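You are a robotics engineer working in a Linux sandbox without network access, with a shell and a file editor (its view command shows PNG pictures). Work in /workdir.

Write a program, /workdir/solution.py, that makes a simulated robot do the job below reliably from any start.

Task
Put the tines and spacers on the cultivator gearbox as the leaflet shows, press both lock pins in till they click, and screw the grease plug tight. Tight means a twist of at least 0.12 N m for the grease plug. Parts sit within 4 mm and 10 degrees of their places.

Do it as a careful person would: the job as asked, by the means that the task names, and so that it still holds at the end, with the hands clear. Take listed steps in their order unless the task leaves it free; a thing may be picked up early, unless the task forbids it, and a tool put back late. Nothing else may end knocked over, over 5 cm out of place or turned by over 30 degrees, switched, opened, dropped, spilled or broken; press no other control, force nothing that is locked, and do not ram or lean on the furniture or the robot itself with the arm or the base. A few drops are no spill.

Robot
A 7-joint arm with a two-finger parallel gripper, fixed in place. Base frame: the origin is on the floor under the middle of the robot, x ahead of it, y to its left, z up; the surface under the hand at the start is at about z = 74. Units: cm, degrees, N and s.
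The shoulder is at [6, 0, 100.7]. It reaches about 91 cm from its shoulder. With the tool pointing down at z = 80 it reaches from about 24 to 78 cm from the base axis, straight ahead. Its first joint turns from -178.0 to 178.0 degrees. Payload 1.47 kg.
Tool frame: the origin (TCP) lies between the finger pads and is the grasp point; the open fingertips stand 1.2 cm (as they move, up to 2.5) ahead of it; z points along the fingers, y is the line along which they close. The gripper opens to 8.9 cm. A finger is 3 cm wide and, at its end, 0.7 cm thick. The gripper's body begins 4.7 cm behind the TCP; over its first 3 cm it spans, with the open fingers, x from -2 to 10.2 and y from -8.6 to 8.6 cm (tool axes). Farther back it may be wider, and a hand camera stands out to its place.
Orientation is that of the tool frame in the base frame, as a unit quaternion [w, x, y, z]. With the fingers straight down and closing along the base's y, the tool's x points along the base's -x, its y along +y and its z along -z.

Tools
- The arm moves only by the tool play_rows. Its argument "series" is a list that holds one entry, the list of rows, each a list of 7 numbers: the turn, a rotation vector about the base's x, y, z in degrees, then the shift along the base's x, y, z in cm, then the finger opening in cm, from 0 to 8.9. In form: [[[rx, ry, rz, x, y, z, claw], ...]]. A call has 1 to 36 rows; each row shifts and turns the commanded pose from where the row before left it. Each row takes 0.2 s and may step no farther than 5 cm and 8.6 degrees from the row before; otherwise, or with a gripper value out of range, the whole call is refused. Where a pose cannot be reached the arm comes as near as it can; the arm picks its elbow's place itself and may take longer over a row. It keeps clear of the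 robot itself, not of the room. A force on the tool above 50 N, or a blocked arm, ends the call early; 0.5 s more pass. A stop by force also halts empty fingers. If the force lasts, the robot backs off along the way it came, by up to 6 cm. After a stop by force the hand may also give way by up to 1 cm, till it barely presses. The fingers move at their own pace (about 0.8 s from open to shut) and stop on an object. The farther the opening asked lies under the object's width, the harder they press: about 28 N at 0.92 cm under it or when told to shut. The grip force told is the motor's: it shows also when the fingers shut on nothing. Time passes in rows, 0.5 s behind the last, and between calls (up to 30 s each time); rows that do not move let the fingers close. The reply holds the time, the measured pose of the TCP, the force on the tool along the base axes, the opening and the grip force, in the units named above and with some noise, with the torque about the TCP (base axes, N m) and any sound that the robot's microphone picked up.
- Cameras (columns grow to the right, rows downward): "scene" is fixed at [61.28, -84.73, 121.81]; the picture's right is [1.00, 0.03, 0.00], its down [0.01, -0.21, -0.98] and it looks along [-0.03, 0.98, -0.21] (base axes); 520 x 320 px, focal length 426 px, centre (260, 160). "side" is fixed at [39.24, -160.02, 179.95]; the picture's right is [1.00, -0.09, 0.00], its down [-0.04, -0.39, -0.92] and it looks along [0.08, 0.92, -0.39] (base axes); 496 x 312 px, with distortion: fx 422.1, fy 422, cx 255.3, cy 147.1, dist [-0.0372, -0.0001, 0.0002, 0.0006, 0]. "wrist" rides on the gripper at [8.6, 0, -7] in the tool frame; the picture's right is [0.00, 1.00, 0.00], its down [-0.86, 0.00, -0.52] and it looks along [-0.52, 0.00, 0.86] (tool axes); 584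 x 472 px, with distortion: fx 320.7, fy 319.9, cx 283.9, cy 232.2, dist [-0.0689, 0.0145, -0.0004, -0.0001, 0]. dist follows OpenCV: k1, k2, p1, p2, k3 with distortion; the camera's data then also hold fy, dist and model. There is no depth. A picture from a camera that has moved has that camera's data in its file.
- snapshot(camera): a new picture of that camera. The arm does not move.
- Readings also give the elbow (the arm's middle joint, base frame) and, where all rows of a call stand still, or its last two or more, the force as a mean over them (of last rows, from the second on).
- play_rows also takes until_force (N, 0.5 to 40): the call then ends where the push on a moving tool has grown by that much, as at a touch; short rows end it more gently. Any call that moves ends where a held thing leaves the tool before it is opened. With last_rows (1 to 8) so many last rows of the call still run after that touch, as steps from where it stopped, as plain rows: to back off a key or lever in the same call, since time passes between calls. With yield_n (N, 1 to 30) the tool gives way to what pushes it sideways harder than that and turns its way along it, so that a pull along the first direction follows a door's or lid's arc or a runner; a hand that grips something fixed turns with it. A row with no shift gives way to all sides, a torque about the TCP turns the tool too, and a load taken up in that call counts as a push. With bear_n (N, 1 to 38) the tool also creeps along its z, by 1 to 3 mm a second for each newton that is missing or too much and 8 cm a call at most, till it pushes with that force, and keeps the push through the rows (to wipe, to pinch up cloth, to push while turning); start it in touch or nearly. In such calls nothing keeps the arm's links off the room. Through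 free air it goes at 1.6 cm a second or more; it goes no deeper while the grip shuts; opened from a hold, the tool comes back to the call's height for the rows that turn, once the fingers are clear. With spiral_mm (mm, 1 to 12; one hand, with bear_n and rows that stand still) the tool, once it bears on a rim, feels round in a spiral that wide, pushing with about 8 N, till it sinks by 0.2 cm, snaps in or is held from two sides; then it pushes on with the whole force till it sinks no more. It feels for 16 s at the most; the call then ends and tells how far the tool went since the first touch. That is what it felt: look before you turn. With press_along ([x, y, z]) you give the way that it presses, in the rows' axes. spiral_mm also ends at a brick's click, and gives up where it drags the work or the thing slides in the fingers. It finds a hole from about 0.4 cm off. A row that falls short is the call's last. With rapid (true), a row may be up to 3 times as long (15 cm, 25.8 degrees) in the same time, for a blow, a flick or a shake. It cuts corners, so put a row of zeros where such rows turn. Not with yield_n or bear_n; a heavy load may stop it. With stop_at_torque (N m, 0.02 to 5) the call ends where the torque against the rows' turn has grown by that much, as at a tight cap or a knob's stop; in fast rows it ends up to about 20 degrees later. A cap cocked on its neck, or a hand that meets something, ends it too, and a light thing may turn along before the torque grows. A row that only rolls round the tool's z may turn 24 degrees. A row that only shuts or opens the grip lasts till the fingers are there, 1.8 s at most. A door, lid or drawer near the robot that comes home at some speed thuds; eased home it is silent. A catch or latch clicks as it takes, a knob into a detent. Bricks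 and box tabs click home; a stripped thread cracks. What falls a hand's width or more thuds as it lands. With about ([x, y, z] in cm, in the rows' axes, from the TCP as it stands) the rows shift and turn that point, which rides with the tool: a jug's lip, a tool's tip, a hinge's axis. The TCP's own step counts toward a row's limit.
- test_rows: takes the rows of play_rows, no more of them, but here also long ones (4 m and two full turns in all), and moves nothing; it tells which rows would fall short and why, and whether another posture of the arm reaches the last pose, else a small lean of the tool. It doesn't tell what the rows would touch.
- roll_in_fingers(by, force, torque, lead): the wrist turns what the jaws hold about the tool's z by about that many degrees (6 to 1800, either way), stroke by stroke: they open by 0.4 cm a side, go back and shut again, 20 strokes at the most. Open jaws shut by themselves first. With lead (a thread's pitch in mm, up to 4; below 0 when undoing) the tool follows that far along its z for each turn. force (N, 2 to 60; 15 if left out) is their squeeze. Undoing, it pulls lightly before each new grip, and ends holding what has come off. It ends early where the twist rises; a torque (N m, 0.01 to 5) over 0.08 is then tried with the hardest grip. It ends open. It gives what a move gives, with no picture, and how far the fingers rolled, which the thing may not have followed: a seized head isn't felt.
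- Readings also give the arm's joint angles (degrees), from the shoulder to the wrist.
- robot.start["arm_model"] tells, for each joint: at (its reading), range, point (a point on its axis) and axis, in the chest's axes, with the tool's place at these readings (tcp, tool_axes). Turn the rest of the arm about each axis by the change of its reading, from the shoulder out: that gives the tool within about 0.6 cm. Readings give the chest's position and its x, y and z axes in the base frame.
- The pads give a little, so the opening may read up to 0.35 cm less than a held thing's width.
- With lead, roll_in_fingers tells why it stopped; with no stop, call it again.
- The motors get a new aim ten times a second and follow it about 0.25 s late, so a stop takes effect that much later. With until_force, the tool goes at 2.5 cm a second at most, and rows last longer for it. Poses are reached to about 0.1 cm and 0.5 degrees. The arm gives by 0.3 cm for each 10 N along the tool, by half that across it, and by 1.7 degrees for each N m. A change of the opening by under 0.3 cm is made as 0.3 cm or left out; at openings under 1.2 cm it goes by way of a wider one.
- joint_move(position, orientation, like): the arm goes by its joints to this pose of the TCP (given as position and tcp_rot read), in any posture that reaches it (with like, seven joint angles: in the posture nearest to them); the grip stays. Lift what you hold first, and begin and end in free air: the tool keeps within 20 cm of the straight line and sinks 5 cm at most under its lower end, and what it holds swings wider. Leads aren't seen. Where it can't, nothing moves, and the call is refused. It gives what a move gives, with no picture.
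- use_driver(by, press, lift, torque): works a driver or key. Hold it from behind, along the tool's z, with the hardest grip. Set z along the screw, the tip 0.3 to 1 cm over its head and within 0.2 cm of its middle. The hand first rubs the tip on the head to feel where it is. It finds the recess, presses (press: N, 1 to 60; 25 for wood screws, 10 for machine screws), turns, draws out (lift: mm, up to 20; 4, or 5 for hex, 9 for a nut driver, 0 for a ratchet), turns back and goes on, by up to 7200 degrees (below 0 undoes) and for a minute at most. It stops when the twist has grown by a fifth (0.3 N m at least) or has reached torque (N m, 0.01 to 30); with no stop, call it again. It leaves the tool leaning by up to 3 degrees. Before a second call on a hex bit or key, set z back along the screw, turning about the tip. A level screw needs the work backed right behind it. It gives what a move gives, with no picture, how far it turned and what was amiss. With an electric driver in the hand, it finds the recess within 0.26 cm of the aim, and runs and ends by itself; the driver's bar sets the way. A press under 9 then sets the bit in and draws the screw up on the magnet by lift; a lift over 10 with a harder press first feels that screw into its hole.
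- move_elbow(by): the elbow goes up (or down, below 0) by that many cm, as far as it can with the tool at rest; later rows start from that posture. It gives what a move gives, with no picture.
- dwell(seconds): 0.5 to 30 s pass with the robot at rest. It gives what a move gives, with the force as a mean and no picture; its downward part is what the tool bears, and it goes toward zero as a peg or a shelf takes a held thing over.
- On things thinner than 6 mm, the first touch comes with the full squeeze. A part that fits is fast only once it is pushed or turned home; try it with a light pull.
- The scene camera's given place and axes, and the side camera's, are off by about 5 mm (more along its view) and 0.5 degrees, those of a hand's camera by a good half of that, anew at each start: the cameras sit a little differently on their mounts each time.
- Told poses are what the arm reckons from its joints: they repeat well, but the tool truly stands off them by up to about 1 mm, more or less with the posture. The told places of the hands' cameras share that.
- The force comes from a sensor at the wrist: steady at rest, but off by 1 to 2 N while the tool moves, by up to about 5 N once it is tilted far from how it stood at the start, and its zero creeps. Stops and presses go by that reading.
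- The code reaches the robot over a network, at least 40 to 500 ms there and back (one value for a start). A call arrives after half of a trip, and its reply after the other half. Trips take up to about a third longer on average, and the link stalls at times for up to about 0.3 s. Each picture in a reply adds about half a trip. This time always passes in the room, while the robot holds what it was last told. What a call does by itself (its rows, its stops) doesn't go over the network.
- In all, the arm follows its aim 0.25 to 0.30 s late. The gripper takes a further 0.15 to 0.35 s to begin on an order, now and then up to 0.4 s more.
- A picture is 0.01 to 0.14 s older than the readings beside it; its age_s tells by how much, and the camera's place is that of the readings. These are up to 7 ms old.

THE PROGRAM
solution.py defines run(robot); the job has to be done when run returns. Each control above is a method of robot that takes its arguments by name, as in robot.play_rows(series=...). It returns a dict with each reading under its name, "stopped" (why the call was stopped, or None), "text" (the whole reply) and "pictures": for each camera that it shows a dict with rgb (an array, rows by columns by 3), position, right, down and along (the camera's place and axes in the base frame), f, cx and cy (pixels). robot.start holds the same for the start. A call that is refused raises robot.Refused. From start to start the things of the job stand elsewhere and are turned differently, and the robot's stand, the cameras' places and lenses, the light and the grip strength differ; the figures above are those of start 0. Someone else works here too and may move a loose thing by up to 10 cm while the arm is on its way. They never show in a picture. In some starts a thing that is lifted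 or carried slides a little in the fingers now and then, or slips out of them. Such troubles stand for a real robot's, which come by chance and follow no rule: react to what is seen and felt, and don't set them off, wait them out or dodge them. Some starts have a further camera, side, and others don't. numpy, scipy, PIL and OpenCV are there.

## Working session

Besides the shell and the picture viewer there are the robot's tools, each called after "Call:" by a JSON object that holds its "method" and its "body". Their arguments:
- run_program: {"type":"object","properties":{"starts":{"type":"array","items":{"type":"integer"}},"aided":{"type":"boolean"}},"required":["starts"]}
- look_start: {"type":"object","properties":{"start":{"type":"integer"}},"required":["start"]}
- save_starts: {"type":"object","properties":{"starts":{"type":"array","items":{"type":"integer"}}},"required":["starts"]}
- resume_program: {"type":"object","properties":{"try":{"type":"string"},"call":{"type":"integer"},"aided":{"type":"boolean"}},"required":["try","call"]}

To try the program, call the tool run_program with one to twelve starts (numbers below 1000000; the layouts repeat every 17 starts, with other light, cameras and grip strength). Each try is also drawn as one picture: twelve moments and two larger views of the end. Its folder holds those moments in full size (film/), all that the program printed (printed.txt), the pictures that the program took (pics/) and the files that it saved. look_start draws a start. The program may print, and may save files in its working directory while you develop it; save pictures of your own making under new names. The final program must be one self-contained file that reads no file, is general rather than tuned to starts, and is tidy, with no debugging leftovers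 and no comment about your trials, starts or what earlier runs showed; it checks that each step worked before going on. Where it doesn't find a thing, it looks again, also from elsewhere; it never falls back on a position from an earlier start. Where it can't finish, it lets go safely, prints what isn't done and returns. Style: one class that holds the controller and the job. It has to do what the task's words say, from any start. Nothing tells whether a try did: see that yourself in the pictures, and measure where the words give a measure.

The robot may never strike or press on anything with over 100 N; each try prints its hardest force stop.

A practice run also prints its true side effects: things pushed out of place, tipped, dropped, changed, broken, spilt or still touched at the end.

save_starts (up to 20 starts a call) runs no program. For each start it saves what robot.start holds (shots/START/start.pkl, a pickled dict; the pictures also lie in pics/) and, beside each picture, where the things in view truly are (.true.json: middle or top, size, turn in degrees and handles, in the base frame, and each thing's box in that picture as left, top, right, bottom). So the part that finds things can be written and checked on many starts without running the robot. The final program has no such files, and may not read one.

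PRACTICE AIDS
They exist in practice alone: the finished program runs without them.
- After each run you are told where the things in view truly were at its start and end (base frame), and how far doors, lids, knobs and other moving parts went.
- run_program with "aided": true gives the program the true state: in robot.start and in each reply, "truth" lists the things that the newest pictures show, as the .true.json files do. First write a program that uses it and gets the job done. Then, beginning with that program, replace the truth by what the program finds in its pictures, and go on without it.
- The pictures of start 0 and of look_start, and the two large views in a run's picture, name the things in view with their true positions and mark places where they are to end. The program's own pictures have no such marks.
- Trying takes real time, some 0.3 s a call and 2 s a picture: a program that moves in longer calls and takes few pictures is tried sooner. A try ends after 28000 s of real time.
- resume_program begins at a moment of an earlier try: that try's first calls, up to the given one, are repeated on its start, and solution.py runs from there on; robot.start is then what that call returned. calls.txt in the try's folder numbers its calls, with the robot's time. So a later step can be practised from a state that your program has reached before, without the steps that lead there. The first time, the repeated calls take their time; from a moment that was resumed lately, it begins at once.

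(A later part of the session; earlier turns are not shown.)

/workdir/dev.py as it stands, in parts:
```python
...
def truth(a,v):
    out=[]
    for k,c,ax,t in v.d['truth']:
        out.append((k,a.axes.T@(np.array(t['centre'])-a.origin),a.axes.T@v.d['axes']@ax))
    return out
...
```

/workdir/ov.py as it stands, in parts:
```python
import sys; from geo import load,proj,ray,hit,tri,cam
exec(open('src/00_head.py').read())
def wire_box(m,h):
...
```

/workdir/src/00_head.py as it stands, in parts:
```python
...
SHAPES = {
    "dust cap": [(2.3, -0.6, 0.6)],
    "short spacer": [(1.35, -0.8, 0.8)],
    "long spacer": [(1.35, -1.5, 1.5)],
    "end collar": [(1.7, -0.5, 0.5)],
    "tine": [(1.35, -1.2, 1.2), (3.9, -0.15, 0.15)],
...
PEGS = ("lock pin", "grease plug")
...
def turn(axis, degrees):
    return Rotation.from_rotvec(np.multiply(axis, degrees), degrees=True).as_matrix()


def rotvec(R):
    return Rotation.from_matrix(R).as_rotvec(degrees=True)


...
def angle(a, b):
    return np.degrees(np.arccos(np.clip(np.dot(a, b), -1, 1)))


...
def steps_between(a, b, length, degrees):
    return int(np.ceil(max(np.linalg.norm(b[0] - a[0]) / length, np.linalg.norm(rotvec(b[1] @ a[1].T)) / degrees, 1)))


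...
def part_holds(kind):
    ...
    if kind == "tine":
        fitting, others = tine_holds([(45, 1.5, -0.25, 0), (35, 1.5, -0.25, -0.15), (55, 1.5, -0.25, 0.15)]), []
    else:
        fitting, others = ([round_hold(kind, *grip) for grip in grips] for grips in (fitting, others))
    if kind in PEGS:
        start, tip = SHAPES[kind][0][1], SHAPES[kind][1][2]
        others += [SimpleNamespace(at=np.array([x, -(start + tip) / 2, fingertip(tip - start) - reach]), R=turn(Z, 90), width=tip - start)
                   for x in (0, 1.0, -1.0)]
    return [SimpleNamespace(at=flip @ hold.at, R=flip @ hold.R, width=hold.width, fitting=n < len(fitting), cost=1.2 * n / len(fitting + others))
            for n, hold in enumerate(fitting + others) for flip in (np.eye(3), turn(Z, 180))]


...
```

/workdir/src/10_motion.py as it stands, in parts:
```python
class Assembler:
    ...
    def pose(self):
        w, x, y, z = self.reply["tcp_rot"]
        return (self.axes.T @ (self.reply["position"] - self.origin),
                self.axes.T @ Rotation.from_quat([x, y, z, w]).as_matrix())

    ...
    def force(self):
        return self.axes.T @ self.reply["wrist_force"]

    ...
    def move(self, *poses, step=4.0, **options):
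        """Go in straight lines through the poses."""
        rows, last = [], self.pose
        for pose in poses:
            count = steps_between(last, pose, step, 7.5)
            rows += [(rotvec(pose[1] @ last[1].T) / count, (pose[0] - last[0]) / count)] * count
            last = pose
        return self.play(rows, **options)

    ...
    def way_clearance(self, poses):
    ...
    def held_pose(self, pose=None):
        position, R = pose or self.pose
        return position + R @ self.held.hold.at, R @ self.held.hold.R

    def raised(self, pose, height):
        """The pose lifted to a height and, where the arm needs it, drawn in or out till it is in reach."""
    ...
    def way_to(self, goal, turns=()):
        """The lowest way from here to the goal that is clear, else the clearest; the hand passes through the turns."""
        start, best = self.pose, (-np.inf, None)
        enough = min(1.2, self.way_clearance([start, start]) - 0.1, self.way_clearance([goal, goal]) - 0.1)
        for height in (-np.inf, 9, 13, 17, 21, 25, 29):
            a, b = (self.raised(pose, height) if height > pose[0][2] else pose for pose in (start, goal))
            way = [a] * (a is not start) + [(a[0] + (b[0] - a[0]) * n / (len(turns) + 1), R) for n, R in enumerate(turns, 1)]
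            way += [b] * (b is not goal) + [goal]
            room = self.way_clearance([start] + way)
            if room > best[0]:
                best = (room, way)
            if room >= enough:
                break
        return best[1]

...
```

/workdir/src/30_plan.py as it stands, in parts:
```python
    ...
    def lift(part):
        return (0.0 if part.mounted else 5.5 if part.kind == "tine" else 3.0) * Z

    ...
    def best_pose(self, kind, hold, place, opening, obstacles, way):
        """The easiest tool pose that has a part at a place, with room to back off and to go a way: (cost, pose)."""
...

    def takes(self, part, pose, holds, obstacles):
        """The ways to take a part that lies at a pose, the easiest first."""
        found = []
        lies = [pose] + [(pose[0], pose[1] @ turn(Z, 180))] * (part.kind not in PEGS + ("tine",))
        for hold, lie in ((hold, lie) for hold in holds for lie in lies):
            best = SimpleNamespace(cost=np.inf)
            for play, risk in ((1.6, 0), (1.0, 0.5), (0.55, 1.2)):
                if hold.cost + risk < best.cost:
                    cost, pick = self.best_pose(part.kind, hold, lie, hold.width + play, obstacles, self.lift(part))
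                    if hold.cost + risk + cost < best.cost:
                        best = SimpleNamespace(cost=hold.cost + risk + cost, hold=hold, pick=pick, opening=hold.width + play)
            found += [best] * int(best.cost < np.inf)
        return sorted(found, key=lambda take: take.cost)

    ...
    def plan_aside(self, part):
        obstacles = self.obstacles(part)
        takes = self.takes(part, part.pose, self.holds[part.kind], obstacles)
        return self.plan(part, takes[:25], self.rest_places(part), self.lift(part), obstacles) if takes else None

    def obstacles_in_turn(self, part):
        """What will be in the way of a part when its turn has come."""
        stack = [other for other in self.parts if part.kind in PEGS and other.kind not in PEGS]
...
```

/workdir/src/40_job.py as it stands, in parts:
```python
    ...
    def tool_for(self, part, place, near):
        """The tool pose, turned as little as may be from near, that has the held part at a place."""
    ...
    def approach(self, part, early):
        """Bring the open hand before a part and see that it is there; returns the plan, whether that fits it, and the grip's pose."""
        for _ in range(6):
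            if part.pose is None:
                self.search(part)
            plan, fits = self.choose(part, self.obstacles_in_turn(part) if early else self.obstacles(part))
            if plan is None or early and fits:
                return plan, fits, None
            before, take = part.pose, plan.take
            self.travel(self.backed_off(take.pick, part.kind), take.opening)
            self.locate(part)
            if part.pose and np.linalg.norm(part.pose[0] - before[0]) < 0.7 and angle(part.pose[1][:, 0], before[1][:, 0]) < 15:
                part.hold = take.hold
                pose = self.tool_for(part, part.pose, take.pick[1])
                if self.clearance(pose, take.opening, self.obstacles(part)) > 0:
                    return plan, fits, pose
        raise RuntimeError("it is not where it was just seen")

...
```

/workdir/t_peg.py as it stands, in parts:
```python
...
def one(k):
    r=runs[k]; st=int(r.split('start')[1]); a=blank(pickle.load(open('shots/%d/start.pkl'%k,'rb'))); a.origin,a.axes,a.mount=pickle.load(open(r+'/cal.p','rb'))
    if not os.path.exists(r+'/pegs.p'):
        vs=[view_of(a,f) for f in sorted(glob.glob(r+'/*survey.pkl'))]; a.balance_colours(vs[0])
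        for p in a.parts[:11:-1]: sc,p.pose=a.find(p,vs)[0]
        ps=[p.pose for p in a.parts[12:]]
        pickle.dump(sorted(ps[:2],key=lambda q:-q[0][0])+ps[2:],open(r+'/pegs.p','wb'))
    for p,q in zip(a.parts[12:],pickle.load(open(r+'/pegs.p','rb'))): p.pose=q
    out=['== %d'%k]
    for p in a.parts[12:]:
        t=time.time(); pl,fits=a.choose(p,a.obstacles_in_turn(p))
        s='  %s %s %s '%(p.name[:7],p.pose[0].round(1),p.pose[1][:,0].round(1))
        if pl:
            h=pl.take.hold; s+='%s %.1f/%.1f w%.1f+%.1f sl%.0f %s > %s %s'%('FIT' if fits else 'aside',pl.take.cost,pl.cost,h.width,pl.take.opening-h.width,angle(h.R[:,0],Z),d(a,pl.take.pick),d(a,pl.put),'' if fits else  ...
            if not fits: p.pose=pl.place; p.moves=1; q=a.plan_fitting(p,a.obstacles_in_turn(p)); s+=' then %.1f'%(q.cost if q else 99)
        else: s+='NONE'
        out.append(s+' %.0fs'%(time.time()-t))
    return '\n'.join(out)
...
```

```bash
cd /workdir && python3 - <<'E'
p=open('src/30_plan.py').read()
p=p.replace('''    def takes(self, part, pose, holds, obstacles):
        """The ways to take a part that lies at a pose, the easiest first."""
        found = []
        lies = [pose] + [(pose[0], pose[1] @ turn(Z, 180))] * (part.kind not in PEGS + ("tine",))
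''','''    def takes(self, part, pose, holds, obstacles, swing=0):
        """The ways to take a part that lies at a pose, the easiest first; the closing fingers may have to swing it round."""
        found, R = [], turn(Z, swing) @ pose[1]
        lies = [(pose[0], R)] + [(pose[0], R @ turn(Z, 180))] * (part.kind not in PEGS + ("tine",))
''')
p=p.replace('''                if hold.cost + risk < best.cost:
                    cost, pick = self.best_pose(part.kind, hold, lie, hold.width + play, obstacles, self.lift(part))
                    if hold.cost + risk + cost < best.cost:
                        best = SimpleNamespace(cost=hold.cost + risk + cost, hold=hold, pick=pick, opening=hold.width + play)
''','''                opening = hold.width + play + abs(swing) / 22
                if hold.cost + risk < best.cost:
                    cost, pick = self.best_pose(part.kind, hold, lie, opening, obstacles, self.lift(part))
                    if hold.cost + risk + cost < best.cost:
                        best = SimpleNamespace(cost=hold.cost + risk + cost, hold=hold, pick=pick, opening=opening, swing=swing)
''')
p=p.replace('''        takes = self.takes(part, part.pose, self.holds[part.kind], obstacles)
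        return''','''        takes = self.takes(part, part.pose, self.holds[part.kind], obstacles)
        if not takes and part.kind != "tine":
            holds = [hold for hold in self.holds[part.kind] if hold.width == self.holds[part.kind][0].width]
            takes = [take for swing in (15, -15, 30, -30, 45, -45) for take in self.takes(part, part.pose, holds, obstacles, swing)]
        return''')
open('src/30_plan.py','w').write(p)
j=open('src/40_job.py').read()
j=j.replace("pose = self.tool_for(part, part.pose, take.pick[1])","pose = self.tool_for(part, (part.pose[0], turn(Z, take.swing) @ part.pose[1]), take.pick[1])")
open('src/40_job.py','w').write(j)
h=open('src/00_head.py').read()
h=h.replace("cost=1.2 * n / len(fitting + others))","cost=1.5 * np.sqrt(n / len(fitting + others)))")
h=h.replace('''    return [SimpleNamespace(at=flip @ hold.at, R=flip @ hold.R, width=hold.width, fitting=n < len(fitting), cost=''','''    return [SimpleNamespace(at=flip @ hold.at, R=flip @ hold.R, width=hold.width, fitting=n < len(fitting),
                            cost=''')
open('src/00_head.py','w').write(h)
m=open('src/10_motion.py').read()
a=m.index("        for height in (-np.inf"); b=m.index("            room = self.way_clearance([start] + way)")
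m=m[:a]+'''        for back, height in ((back, height) for back in (0, 9) for height in (-np.inf, 9, 13, 17, 21, 25, 29)):
            ends = [(position - back * R[:, 2], R) for position, R in (start, goal)]
            a, b = (self.raised(pose, height) if height > pose[0][2] else pose for pose in ends)
            way = [ends[0], a] + [(a[0] + (b[0] - a[0]) * n / (len(turns) + 1), R) for n, R in enumerate(turns, 1)] + [b, ends[1], goal]
'''+m[b:]
m=m.replace('''        for pose in poses:
            count = steps_between(last, pose, step, 7.5)
            rows += [(rotvec(pose[1] @ last[1].T) / count, (pose[0] - last[0]) / count)] * count
            last = pose
''','''        for pose in poses:
            count, swing, shift = steps_between(last, pose, step, 7.5), rotvec(pose[1] @ last[1].T), pose[0] - last[0]
            rows += [(swing / count, shift / count)] * count * int(np.linalg.norm([swing, shift]) > 1e-6)
            last = pose
''')
open('src/10_motion.py','w').write(m)
E
cat > src/stub.py <<'E'


import pickle,traceback,copy
np.set_printoptions(suppress=True,linewidth=200,precision=2)
NAMES={'star tine':'tine'}
MID={'lock pin':1.1,'grease plug':0.45}
def things(r):
    t=r.get('truth') or []; return t['things'] if isinstance(t,dict) else t
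class Dev(Assembler):
    n=0; tag='survey'; truth=[]
    def note(s,tag,part=None):
        p,R=s.pose; up=-R[:,2]
        print('%4.0f'%s.reply['time_s'],part.name if part else '',tag,'c',s.held_pose()[0] if s.held else p,'l%.0f h%.0f'%(angle(up,Z),np.degrees(np.arctan2(R[1,0]+R[0,1],R[0,0]-R[1,1]))),'w',s.reply['width'],'j',np.round(s.reply['joint angles']).astype(int)[2:],file=LOG,flush=True)
    def call(s,control,**k):
        if control!='snapshot' and control!='play_rows': s.note(control)
        try: r=super().call(control,**k)
        finally:
            st=s.reply['stopped']
            if st and (('until_force' not in k) or 'left' in st) or 'spiral_mm' in k or control=='roll_in_fingers': s.note('STOP '+str(st)[:150]+' F%s'%s.force.round(1)+str(s.reply.get('heard','')))
            elif s.reply.get('heard') and 'heard' in s.reply['text']: s.note('heard '+str(s.reply['heard']))
        return r
    def look(s):
        v=super().look(); s.n+=1; r=s.reply; s.truth=[]; yaw=rotvec(s.axes)[2]
        for t in things(r):
            k=NAMES.get(t['name'],t['name'])
            if k in SHAPES: s.truth.append((k,s.axes.T@(np.array(t['centre'])-s.origin),turn(Z,t['yaw']-yaw)@turn(X,-t['tilt'])@Z,t))
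        pickle.dump(dict(pic=r['pictures']['wrist'],pose=s.pose,origin=s.origin,axes=s.axes,mount=s.mount,wood=s.wood,truth=s.truth,width=r['width'],held=s.held,parts=s.parts,joints=r['joint angles']),open('%03d_%s.pkl'%(s.n,s.tag.replace(' ','_')),'wb'))
        return v
    def err(s,part,q):
        c=[t for t in s.truth if t[0]==part.kind]
        if not c or q is None: return ''
        m=q[0]+MID.get(part.kind,0)*q[1][:,0]; t=min(c,key=lambda t:np.linalg.norm(t[1]-m))
        return 'err mm%s tilt %.0f/%d'%(((m-t[1])*10).round().astype(int),angle(q[1][:,0],Z),t[3]['tilt'])
    def survey(s):
        super().survey(); s.note('mount %s'%s.mount)
        for p in s.parts[12:]: print('   ',p.name,p.pose[0],p.pose[1][:,0],file=LOG)
    def locate(s,part):
        s.tag='locate '+part.name; b=part.pose; super().locate(part)
        s.note('#%d located %s '%(s.n,'NONE' if part.pose is None else (part.pose[0]-b[0]).round(1))+s.err(part,part.pose),part)
    def search(s,part):
        s.tag='search '+part.name; s.note('search',part); super().search(part)
    def examine(s,part,pose):
        t=s.tag; s.tag='examine '+part.name; r=super().examine(part,pose); s.tag=t
        s.note('#%d examined %s %s '%(s.n,pose[0],(part.pose[0],part.pose[1][:,0]) if r else 'no')+s.err(part,part.pose),part); return r
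    def see_held(s,part,least):
        s.tag='held '+part.name; h=part.hold; q=s.held_pose(); super().see_held(part,least)
        s.note('#%d held '%s.n+s.err(part,q)+(' CHANGED %s %s '%(part.hold.at-h.at,rotvec(part.hold.R@h.R.T).round())+s.err(part,s.held_pose()) if h is not part.hold else ''),part)
    def choose(s,part,ob):
        pl,f=super().choose(part,ob)
        if part.kind in PEGS or not f or not pl or pl.cost>3: print('    plan',part.name,f,pl and '%.1f/%.1f w%.1f o%.1f sl%.0f sw%d'%(pl.take.cost,pl.cost,pl.take.hold.width,pl.take.opening,angle(pl.take.hold.R[:,0],Z),pl.take.swing),pl and pl.place[0],file=LOG)
        return pl,f
    def let_go(s):
        s.note('let go',s.held); super().let_go()
    def persist(s,part,step,*a):
        def logged(*a):
            try: return step(*a)
            except RuntimeError as e: s.note('TROUBLE '+str(e),part); raise
        return super().persist(part,logged,*a)
def run(robot):
    global LOG
    LOG=open('log.txt','w')
    Dev(robot).run()
E
export OMP_NUM_THREADS=1 OPENBLAS_NUM_THREADS=1; sed -i "s/'%s %.1f\/%.1f w/'%s sw%d %.1f\/%.1f w/; s/else 'aside',pl.take.cost/else 'aside',pl.take.swing,pl.take.cost/" t_peg.py; time python3 t_peg.py 7 13 11 4; ./mk.sh src/stub.py; python3 -c "import solution"
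```

```text
== 7
  right l [ 0.9 11.5  0.6] [-0.3  0.9  0. ] NONE 3s
  left lo [ -8.4 -17.    0.6] [ 1.  -0.3  0. ] aside sw0 1.6/2.3 w1.3+1.6 sl90 lean 0 h -16[124  35 126] > lean 0 h   0[113  39 116] [-15. -15.][1. 0.] then 1.9 6s
  grease  [  3.2 -13.1   1.6] [ 0. -0. -1.] FIT sw0 0.7/0.7 w2.5+1.6 sl0 lean 0 h-170[120  37 -93] > lean 0 h-170[ 71  74 -92]  1s
== 13
  right l [  5.8 -15.8   0.6] [-1.  -0.1  0. ] FIT sw0 1.7/3.0 w1.3+1.0 sl45 lean45 h-176[ 117   57 -138] > lean45 h -20[91 62 69]  1s
  left lo [-13.3 -19.5  -0.2] [-0.8  0.6  0.2] aside sw0 4.5/5.4 w1.3+0.6 sl105 lean 6 h -36[115  43 160] > lean15 h-120[ 106   54 -140] [ -5. -15.][0.5 0.9] then 1.9 5s
  grease  [  1.3 -16.4   1.6] [ 0. -0. -1.] FIT sw0 1.0/1.3 w2.5+1.6 sl0 lean 0 h 100[124  36   5] > lean 0 h  10[66 75 92]  1s
== 11
  right l [  2.8 -12.9   0.6] [-0.8 -0.7  0. ] aside sw0 1.6/3.3 w1.3+1.6 sl90 lean 0 h-139[ 150   26 -123] > lean 0 h 180[153  26 -69] [ -5. -15.][-1.  0.] then 2.2 4s
  left lo [-5.6 -8.4  0.6] [ 0.5 -0.9  0. ] aside sw0 2.8/5.7 w0.5+1.6 sl90 lean 0 h -61[144  28 171] > lean 0 h  90[139  29  33] [-14. -16.][0. 1.] then 2.7 4s
  grease  [ 10.  -17.6   1.6] [ 0.  0. -1.] FIT sw0 0.9/1.5 w2.5+1.6 sl18 lean18 h -50[149  46 156] > lean18 h-170[ 113   64 -106]  4s
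== 4
  right l [  9.2 -10.6   0.6] [0.8 0.6 0. ] aside sw0 4.1/5.1 w0.5+0.6 sl90 lean 0 h-146[ 120   36 -138] > lean 0 h 180[137  30 -86] [ -7. -15.][1. 0.] then 3.3 3s
  left lo [ -7.4 -10.8   0.6] [-0.3  1.   0. ] aside sw0 5.2/6.3 w1.3+1.0 sl75 lean15 h -75[138  11 166] > lean15 h  -0[125  43  52] [ 15. -15.][-1.  0.] then 1.7 3s
  grease  [  3.8 -17.5   1.6] [ 0. -0. -1.] FIT sw0 0.1/0.1 w2.5+1.6 sl0 lean 0 h  10[141  30  74] > lean 0 h  10[91 67 79]  1s
real	0m18.600s
user	0m32.984s
sys	0m1.579s
```

Call:
{"method": "run_program", "body": {"starts": [0,1,12,6], "aided": true}}

```text
start 0: the program crashed; ended at 7 s after 4 calls; force stops 0; side effects: none; picture: runs/017_start0/film.png
truly, at the start (base frame, cm): dust cap middle [18.4, 58.7, 77.3], turned -135.0 degrees; short spacer middle [14.2, 63.0, 76.3], turned -135.0 degrees; star tine middle [22.9, 76.0, 82.7], turned 45.0 degrees; long spacer middle [9.4, 67.7, 76.3], turned -135.0 degrees; star tine middle [16.5, 82.3, 82.7], turned 45.0 degrees; end collar middle [4.8, 72.4, 76.7], turned -135.0 degrees; dust cap middle [44.6, 32.6, 77.3], turned -135.0 degrees; short spacer middle [48.8, 28.3, 76.3], turned -135.0 degrees; star tine middle [61.8, 37.1, 82.7], turned 45.0 degrees; long spacer middle [53.6, 23.6, 76.3], turned -135.0 degrees; star tine middle [68.2, 30.7, 82.7], turned 45.0 degrees; end collar middle [58.2, 18.9, 76.7], turned -135.0 degrees; lock pin middle [23.1, 46.9, 75.6], turned 3.0 degrees; lock pin middle [36.0, 42.8, 75.6], turned 105.0 degrees; grease plug middle [26.9, 43.6, 76.1], turned -127.0 degrees; cultivator gearbox middle [41.7, 55.9, 83.6], turned -45.0 degrees
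truly, at the end (base frame, cm): dust cap middle [18.4, 58.7, 77.3], turned -135.0 degrees; short spacer middle [14.2, 63.0, 76.3], turned -135.0 degrees; star tine middle [22.9, 76.0, 82.7], turned 45.0 degrees; long spacer middle [9.4, 67.7, 76.3], turned -135.0 degrees; star tine middle [16.5, 82.3, 82.7], turned 45.0 degrees; end collar middle [4.8, 72.4, 76.7], turned -135.0 degrees; dust cap middle [44.6, 32.6, 77.3], turned -135.0 degrees; short spacer middle [48.8, 28.3, 76.3], turned -135.0 degrees; star tine middle [61.8, 37.1, 82.7], turned 45.0 degrees; long spacer middle [53.6, 23.6, 76.3], turned -135.0 degrees; star tine middle [68.2, 30.7, 82.7], turned 45.0 degrees; end collar middle [58.2, 18.9, 76.7], turned -135.0 degrees; lock pin middle [23.1, 46.9, 75.6], turned 3.0 degrees; lock pin middle [36.0, 42.8, 75.6], turned 105.0 degrees; grease plug middle [26.9, 43.6, 76.1], turned -127.0 degrees; cultivator gearbox middle [41.7, 55.9, 83.6], turned -45.0 degrees
Traceback (most recent call last):
  File "solution.py", line 1377, in run
    Dev(robot).run()
    ~~~~~~~~~~~~~~^^
  File "solution.py", line 1296, in run
    self.survey()
    ~~~~~~~~~~~^^
  File "solution.py", line 1350, in survey
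    super().survey(); s.note('mount %s'%s.mount)
    ~~~~~~~~~~~~~~^^
  File "solution.py", line 705, in survey
    views = [self.find_board()]
             ~~~~~~~~~~~~~~~^^
  File "solution.py", line 696, in find_board
    view = self.view_from(*SURVEY[0])
  File "solution.py", line 685, in view_from
    return self.look()
           ~~~~~~~~~^^
  File "solution.py", line 1338, in look
    v=super().look(); s.n+=1; r=s.reply; s.truth=[]; yaw=rotvec(s.axes)[2]
  File "solution.py", line 576, in look
    return self.new_view(self.reply)
           ~~~~~~~~~~~~~^^^^^^^^^^^^
  File "solution.py", line 586, in new_view
    position, R = self.pose
                  ^^^^^^^^^
  File "solution.py", line 423, in pose
    w, x, y, z = self.reply["tcp_rot"]
                 ~~~~~~~~~~^^^^^^^^^^^
KeyError: 'tcp_rot'

start 1: the program crashed; ended at 6 s after 4 calls; force stops 0; side effects: none; picture: runs/017_start1/film.png
truly, at the start (base frame, cm): dust cap middle [22.0, 55.2, 77.3], turned -135.0 degrees; short spacer middle [17.7, 59.4, 76.3], turned -135.0 degrees; star tine middle [26.5, 72.4, 82.7], turned 45.0 degrees; long spacer middle [13.0, 64.2, 76.3], turned -135.0 degrees; star tine middle [20.1, 78.8, 82.7], turned 45.0 degrees; end collar middle [8.3, 68.8, 76.7], turned -135.0 degrees; dust cap middle [48.1, 29.0, 77.3], turned -135.0 degrees; short spacer middle [52.4, 24.8, 76.3], turned -135.0 degrees; star tine middle [65.4, 33.5, 82.7], turned 45.0 degrees; long spacer middle [57.1, 20.1, 76.3], turned -135.0 degrees; star tine middle [71.7, 27.2, 82.7], turned 45.0 degrees; end collar middle [61.8, 15.4, 76.7], turned -135.0 degrees; lock pin middle [25.5, 46.6, 75.6], turned -15.0 degrees; lock pin middle [37.1, 43.7, 75.6], turned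 9.0 degrees; grease plug middle [40.0, 31.5, 76.1], turned -133.0 degrees
truly, at the end (base frame, cm): dust cap middle [22.0, 55.2, 77.3], turned -135.0 degrees; short spacer middle [17.7, 59.4, 76.3], turned -135.0 degrees; star tine middle [26.5, 72.4, 82.7], turned 45.0 degrees; long spacer middle [13.0, 64.2, 76.3], turned -135.0 degrees; star tine middle [20.1, 78.8, 82.7], turned 45.0 degrees; end collar middle [8.3, 68.8, 76.7], turned -135.0 degrees; dust cap middle [48.1, 29.0, 77.3], turned -135.0 degrees; short spacer middle [52.4, 24.8, 76.3], turned -135.0 degrees; star tine middle [65.4, 33.5, 82.7], turned 45.0 degrees; long spacer middle [57.1, 20.1, 76.3], turned -135.0 degrees; star tine middle [71.7, 27.2, 82.7], turned 45.0 degrees; end collar middle [61.8, 15.4, 76.7], turned -135.0 degrees; lock pin middle [25.5, 46.6, 75.6], turned -15.0 degrees; lock pin middle [37.1, 43.7, 75.6], turned 9.0 degrees; grease plug middle [40.0, 31.5, 76.1], turned -133.0 degrees; cultivator gearbox middle [45.3, 52.3, 83.6], turned -45.0 degrees
Traceback (most recent call last):
  File "solution.py", line 1377, in run
    Dev(robot).run()
    ~~~~~~~~~~~~~~^^
  File "solution.py", line 1296, in run
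    self.survey()
    ~~~~~~~~~~~^^
  File "solution.py", line 1350, in survey
    super().survey(); s.note('mount %s'%s.mount)
    ~~~~~~~~~~~~~~^^
  File "solution.py", line 705, in survey
    views = [self.find_board()]
             ~~~~~~~~~~~~~~~^^
  File "solution.py", line 696, in find_board
    view = self.view_from(*SURVEY[0])
  File "solution.py", line 685, in view_from
    return self.look()
           ~~~~~~~~~^^
  File "solution.py", line 1338, in look
    v=super().look(); s.n+=1; r=s.reply; s.truth=[]; yaw=rotvec(s.axes)[2]
  File "solution.py", line 576, in look
    return self.new_view(self.reply)
           ~~~~~~~~~~~~~^^^^^^^^^^^^
  File "solution.py", line 586, in new_view
    position, R = self.pose
                  ^^^^^^^^^
  File "solution.py", line 423, in pose
    w, x, y, z = self.reply["tcp_rot"]
                 ~~~~~~~~~~^^^^^^^^^^^
KeyError: 'tcp_rot'

start 12: the program crashed; ended at 8 s after 4 calls; force stops 0; side effects: none; picture: runs/017_start12/film.png
truly, at the start (base frame, cm): dust cap middle [32.6, 44.6, 77.3], turned -135.0 degrees; short spacer middle [28.3, 48.8, 76.3], turned -135.0 degrees; star tine middle [37.1, 61.8, 82.7], turned 45.0 degrees; star tine middle [30.7, 68.2, 82.7], turned 45.0 degrees; dust cap middle [58.7, 18.4, 77.3], turned -135.0 degrees; short spacer middle [63.0, 14.2, 76.3], turned -135.0 degrees; star tine middle [76.0, 22.9, 82.7], turned 45.0 degrees; long spacer middle [67.7, 9.4, 76.3], turned -135.0 degrees; star tine middle [82.3, 16.6, 82.7], turned 45.0 degrees; end collar middle [72.4, 4.8, 76.7], turned -135.0 degrees; lock pin middle [43.5, 38.8, 75.6], turned 97.0 degrees; lock pin middle [56.1, 24.7, 75.6], turned 5.0 degrees; grease plug middle [49.3,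 30.0, 76.2], turned 63.0 degrees
truly, at the end (base frame, cm): dust cap middle [32.6, 44.6, 77.3], turned -135.0 degrees; short spacer middle [28.3, 48.8, 76.3], turned -135.0 degrees; star tine middle [37.1, 61.8, 82.7], turned 45.0 degrees; long spacer middle [23.6, 53.6, 76.3], turned -135.0 degrees; star tine middle [30.7, 68.2, 82.7], turned 45.0 degrees; end collar middle [18.9, 58.2, 76.7], turned -135.0 degrees; dust cap middle [58.7, 18.4, 77.3], turned -135.0 degrees; short spacer middle [63.0, 14.2, 76.3], turned -135.0 degrees; star tine middle [76.0, 22.9, 82.7], turned 45.0 degrees; long spacer middle [67.7, 9.4, 76.3], turned -135.0 degrees; star tine middle [82.3, 16.6, 82.7], turned 45.0 degrees; end collar middle [72.4, 4.8, 76.7], turned -135.0 degrees; lock pin middle [43.5, 38.8, 75.6], turned 97.0 degrees; lock pin middle [56.1, 24.7, 75.6], turned 5.0 degrees; grease plug middle [49.3, 30.0, 76.2], turned 63.0 degrees; cultivator gearbox middle [55.9, 41.7, 83.6], turned -45.0 degrees
Traceback (most recent call last):
  File "solution.py", line 1377, in run
    Dev(robot).run()
    ~~~~~~~~~~~~~~^^
  File "solution.py", line 1296, in run
    self.survey()
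    ~~~~~~~~~~~^^
  File "solution.py", line 1350, in survey
    super().survey(); s.note('mount %s'%s.mount)
    ~~~~~~~~~~~~~~^^
  File "solution.py", line 705, in survey
    views = [self.find_board()]
             ~~~~~~~~~~~~~~~^^
  File "solution.py", line 696, in find_board
    view = self.view_from(*SURVEY[0])
  File "solution.py", line 685, in view_from
    return self.look()
           ~~~~~~~~~^^
  File "solution.py", line 1338, in look
    v=super().look(); s.n+=1; r=s.reply; s.truth=[]; yaw=rotvec(s.axes)[2]
  File "solution.py", line 576, in look
    return self.new_view(self.reply)
           ~~~~~~~~~~~~~^^^^^^^^^^^^
  File "solution.py", line 586, in new_view
    position, R = self.pose
                  ^^^^^^^^^
  File "solution.py", line 423, in pose
    w, x, y, z = self.reply["tcp_rot"]
                 ~~~~~~~~~~^^^^^^^^^^^
KeyError: 'tcp_rot'

start 6: the program crashed; ended at 7 s after 4 calls; force stops 0; side effects: none; picture: runs/017_start6/film.png
truly, at the start (base frame, cm): dust cap middle [29.0, 41.1, 77.3], turned -135.0 degrees; short spacer middle [24.8, 45.3, 76.3], turned -135.0 degrees; star tine middle [33.5, 58.3, 82.7], turned 45.0 degrees; star tine middle [27.2, 64.7, 82.7], turned 45.0 degrees; dust cap middle [55.2, 14.9, 77.3], turned -135.0 degrees; short spacer middle [59.4, 10.7, 76.3], turned -135.0 degrees; star tine middle [72.4, 19.4, 82.7], turned 45.0 degrees; long spacer middle [64.2, 5.9, 76.3], turned -135.0 degrees; star tine middle [78.8, 13.1, 82.7], turned 45.0 degrees; end collar middle [68.8, 1.3, 76.7], turned -135.0 degrees; lock pin middle [37.1, 29.9, 75.6], turned 81.0 degrees; lock pin middle [51.7, 20.5, 75.6], turned 124.0 degrees; grease plug middle [40.8, 22.9, 76.1], turned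 -178.0 degrees
truly, at the end (base frame, cm): dust cap middle [29.0, 41.1, 77.3], turned -135.0 degrees; short spacer middle [24.8, 45.3, 76.3], turned -135.0 degrees; star tine middle [33.5, 58.3, 82.7], turned 45.0 degrees; long spacer middle [20.0, 50.0, 76.3], turned -135.0 degrees; star tine middle [27.2, 64.7, 82.7], turned 45.0 degrees; end collar middle [15.4, 54.7, 76.7], turned -135.0 degrees; dust cap middle [55.2, 14.9, 77.3], turned -135.0 degrees; short spacer middle [59.4, 10.7, 76.3], turned -135.0 degrees; star tine middle [72.4, 19.4, 82.7], turned 45.0 degrees; long spacer middle [64.2, 5.9, 76.3], turned -135.0 degrees; star tine middle [78.8, 13.1, 82.7], turned 45.0 degrees; end collar middle [68.8, 1.3, 76.7], turned -135.0 degrees; lock pin middle [37.1, 29.9, 75.6], turned 81.0 degrees; lock pin middle [51.7, 20.5, 75.6], turned 124.0 degrees; grease plug middle [40.8, 22.9, 76.1], turned -178.0 degrees; cultivator gearbox middle [52.3, 38.2, 83.6], turned -45.0 degrees
Traceback (most recent call last):
  File "solution.py", line 1377, in run
    Dev(robot).run()
    ~~~~~~~~~~~~~~^^
  File "solution.py", line 1296, in run
    self.survey()
    ~~~~~~~~~~~^^
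  File "solution.py", line 1350, in survey
    super().survey(); s.note('mount %s'%s.mount)
    ~~~~~~~~~~~~~~^^
  File "solution.py", line 705, in survey
    views = [self.find_board()]
             ~~~~~~~~~~~~~~~^^
  File "solution.py", line 696, in find_board
    view = self.view_from(*SURVEY[0])
  File "solution.py", line 685, in view_from
    return self.look()
           ~~~~~~~~~^^
  File "solution.py", line 1338, in look
    v=super().look(); s.n+=1; r=s.reply; s.truth=[]; yaw=rotvec(s.axes)[2]
  File "solution.py", line 576, in look
    return self.new_view(self.reply)
           ~~~~~~~~~~~~~^^^^^^^^^^^^
  File "solution.py", line 586, in new_view
    position, R = self.pose
                  ^^^^^^^^^
  File "solution.py", line 423, in pose
    w, x, y, z = self.reply["tcp_rot"]
                 ~~~~~~~~~~^^^^^^^^^^^
KeyError: 'tcp_rot'
```

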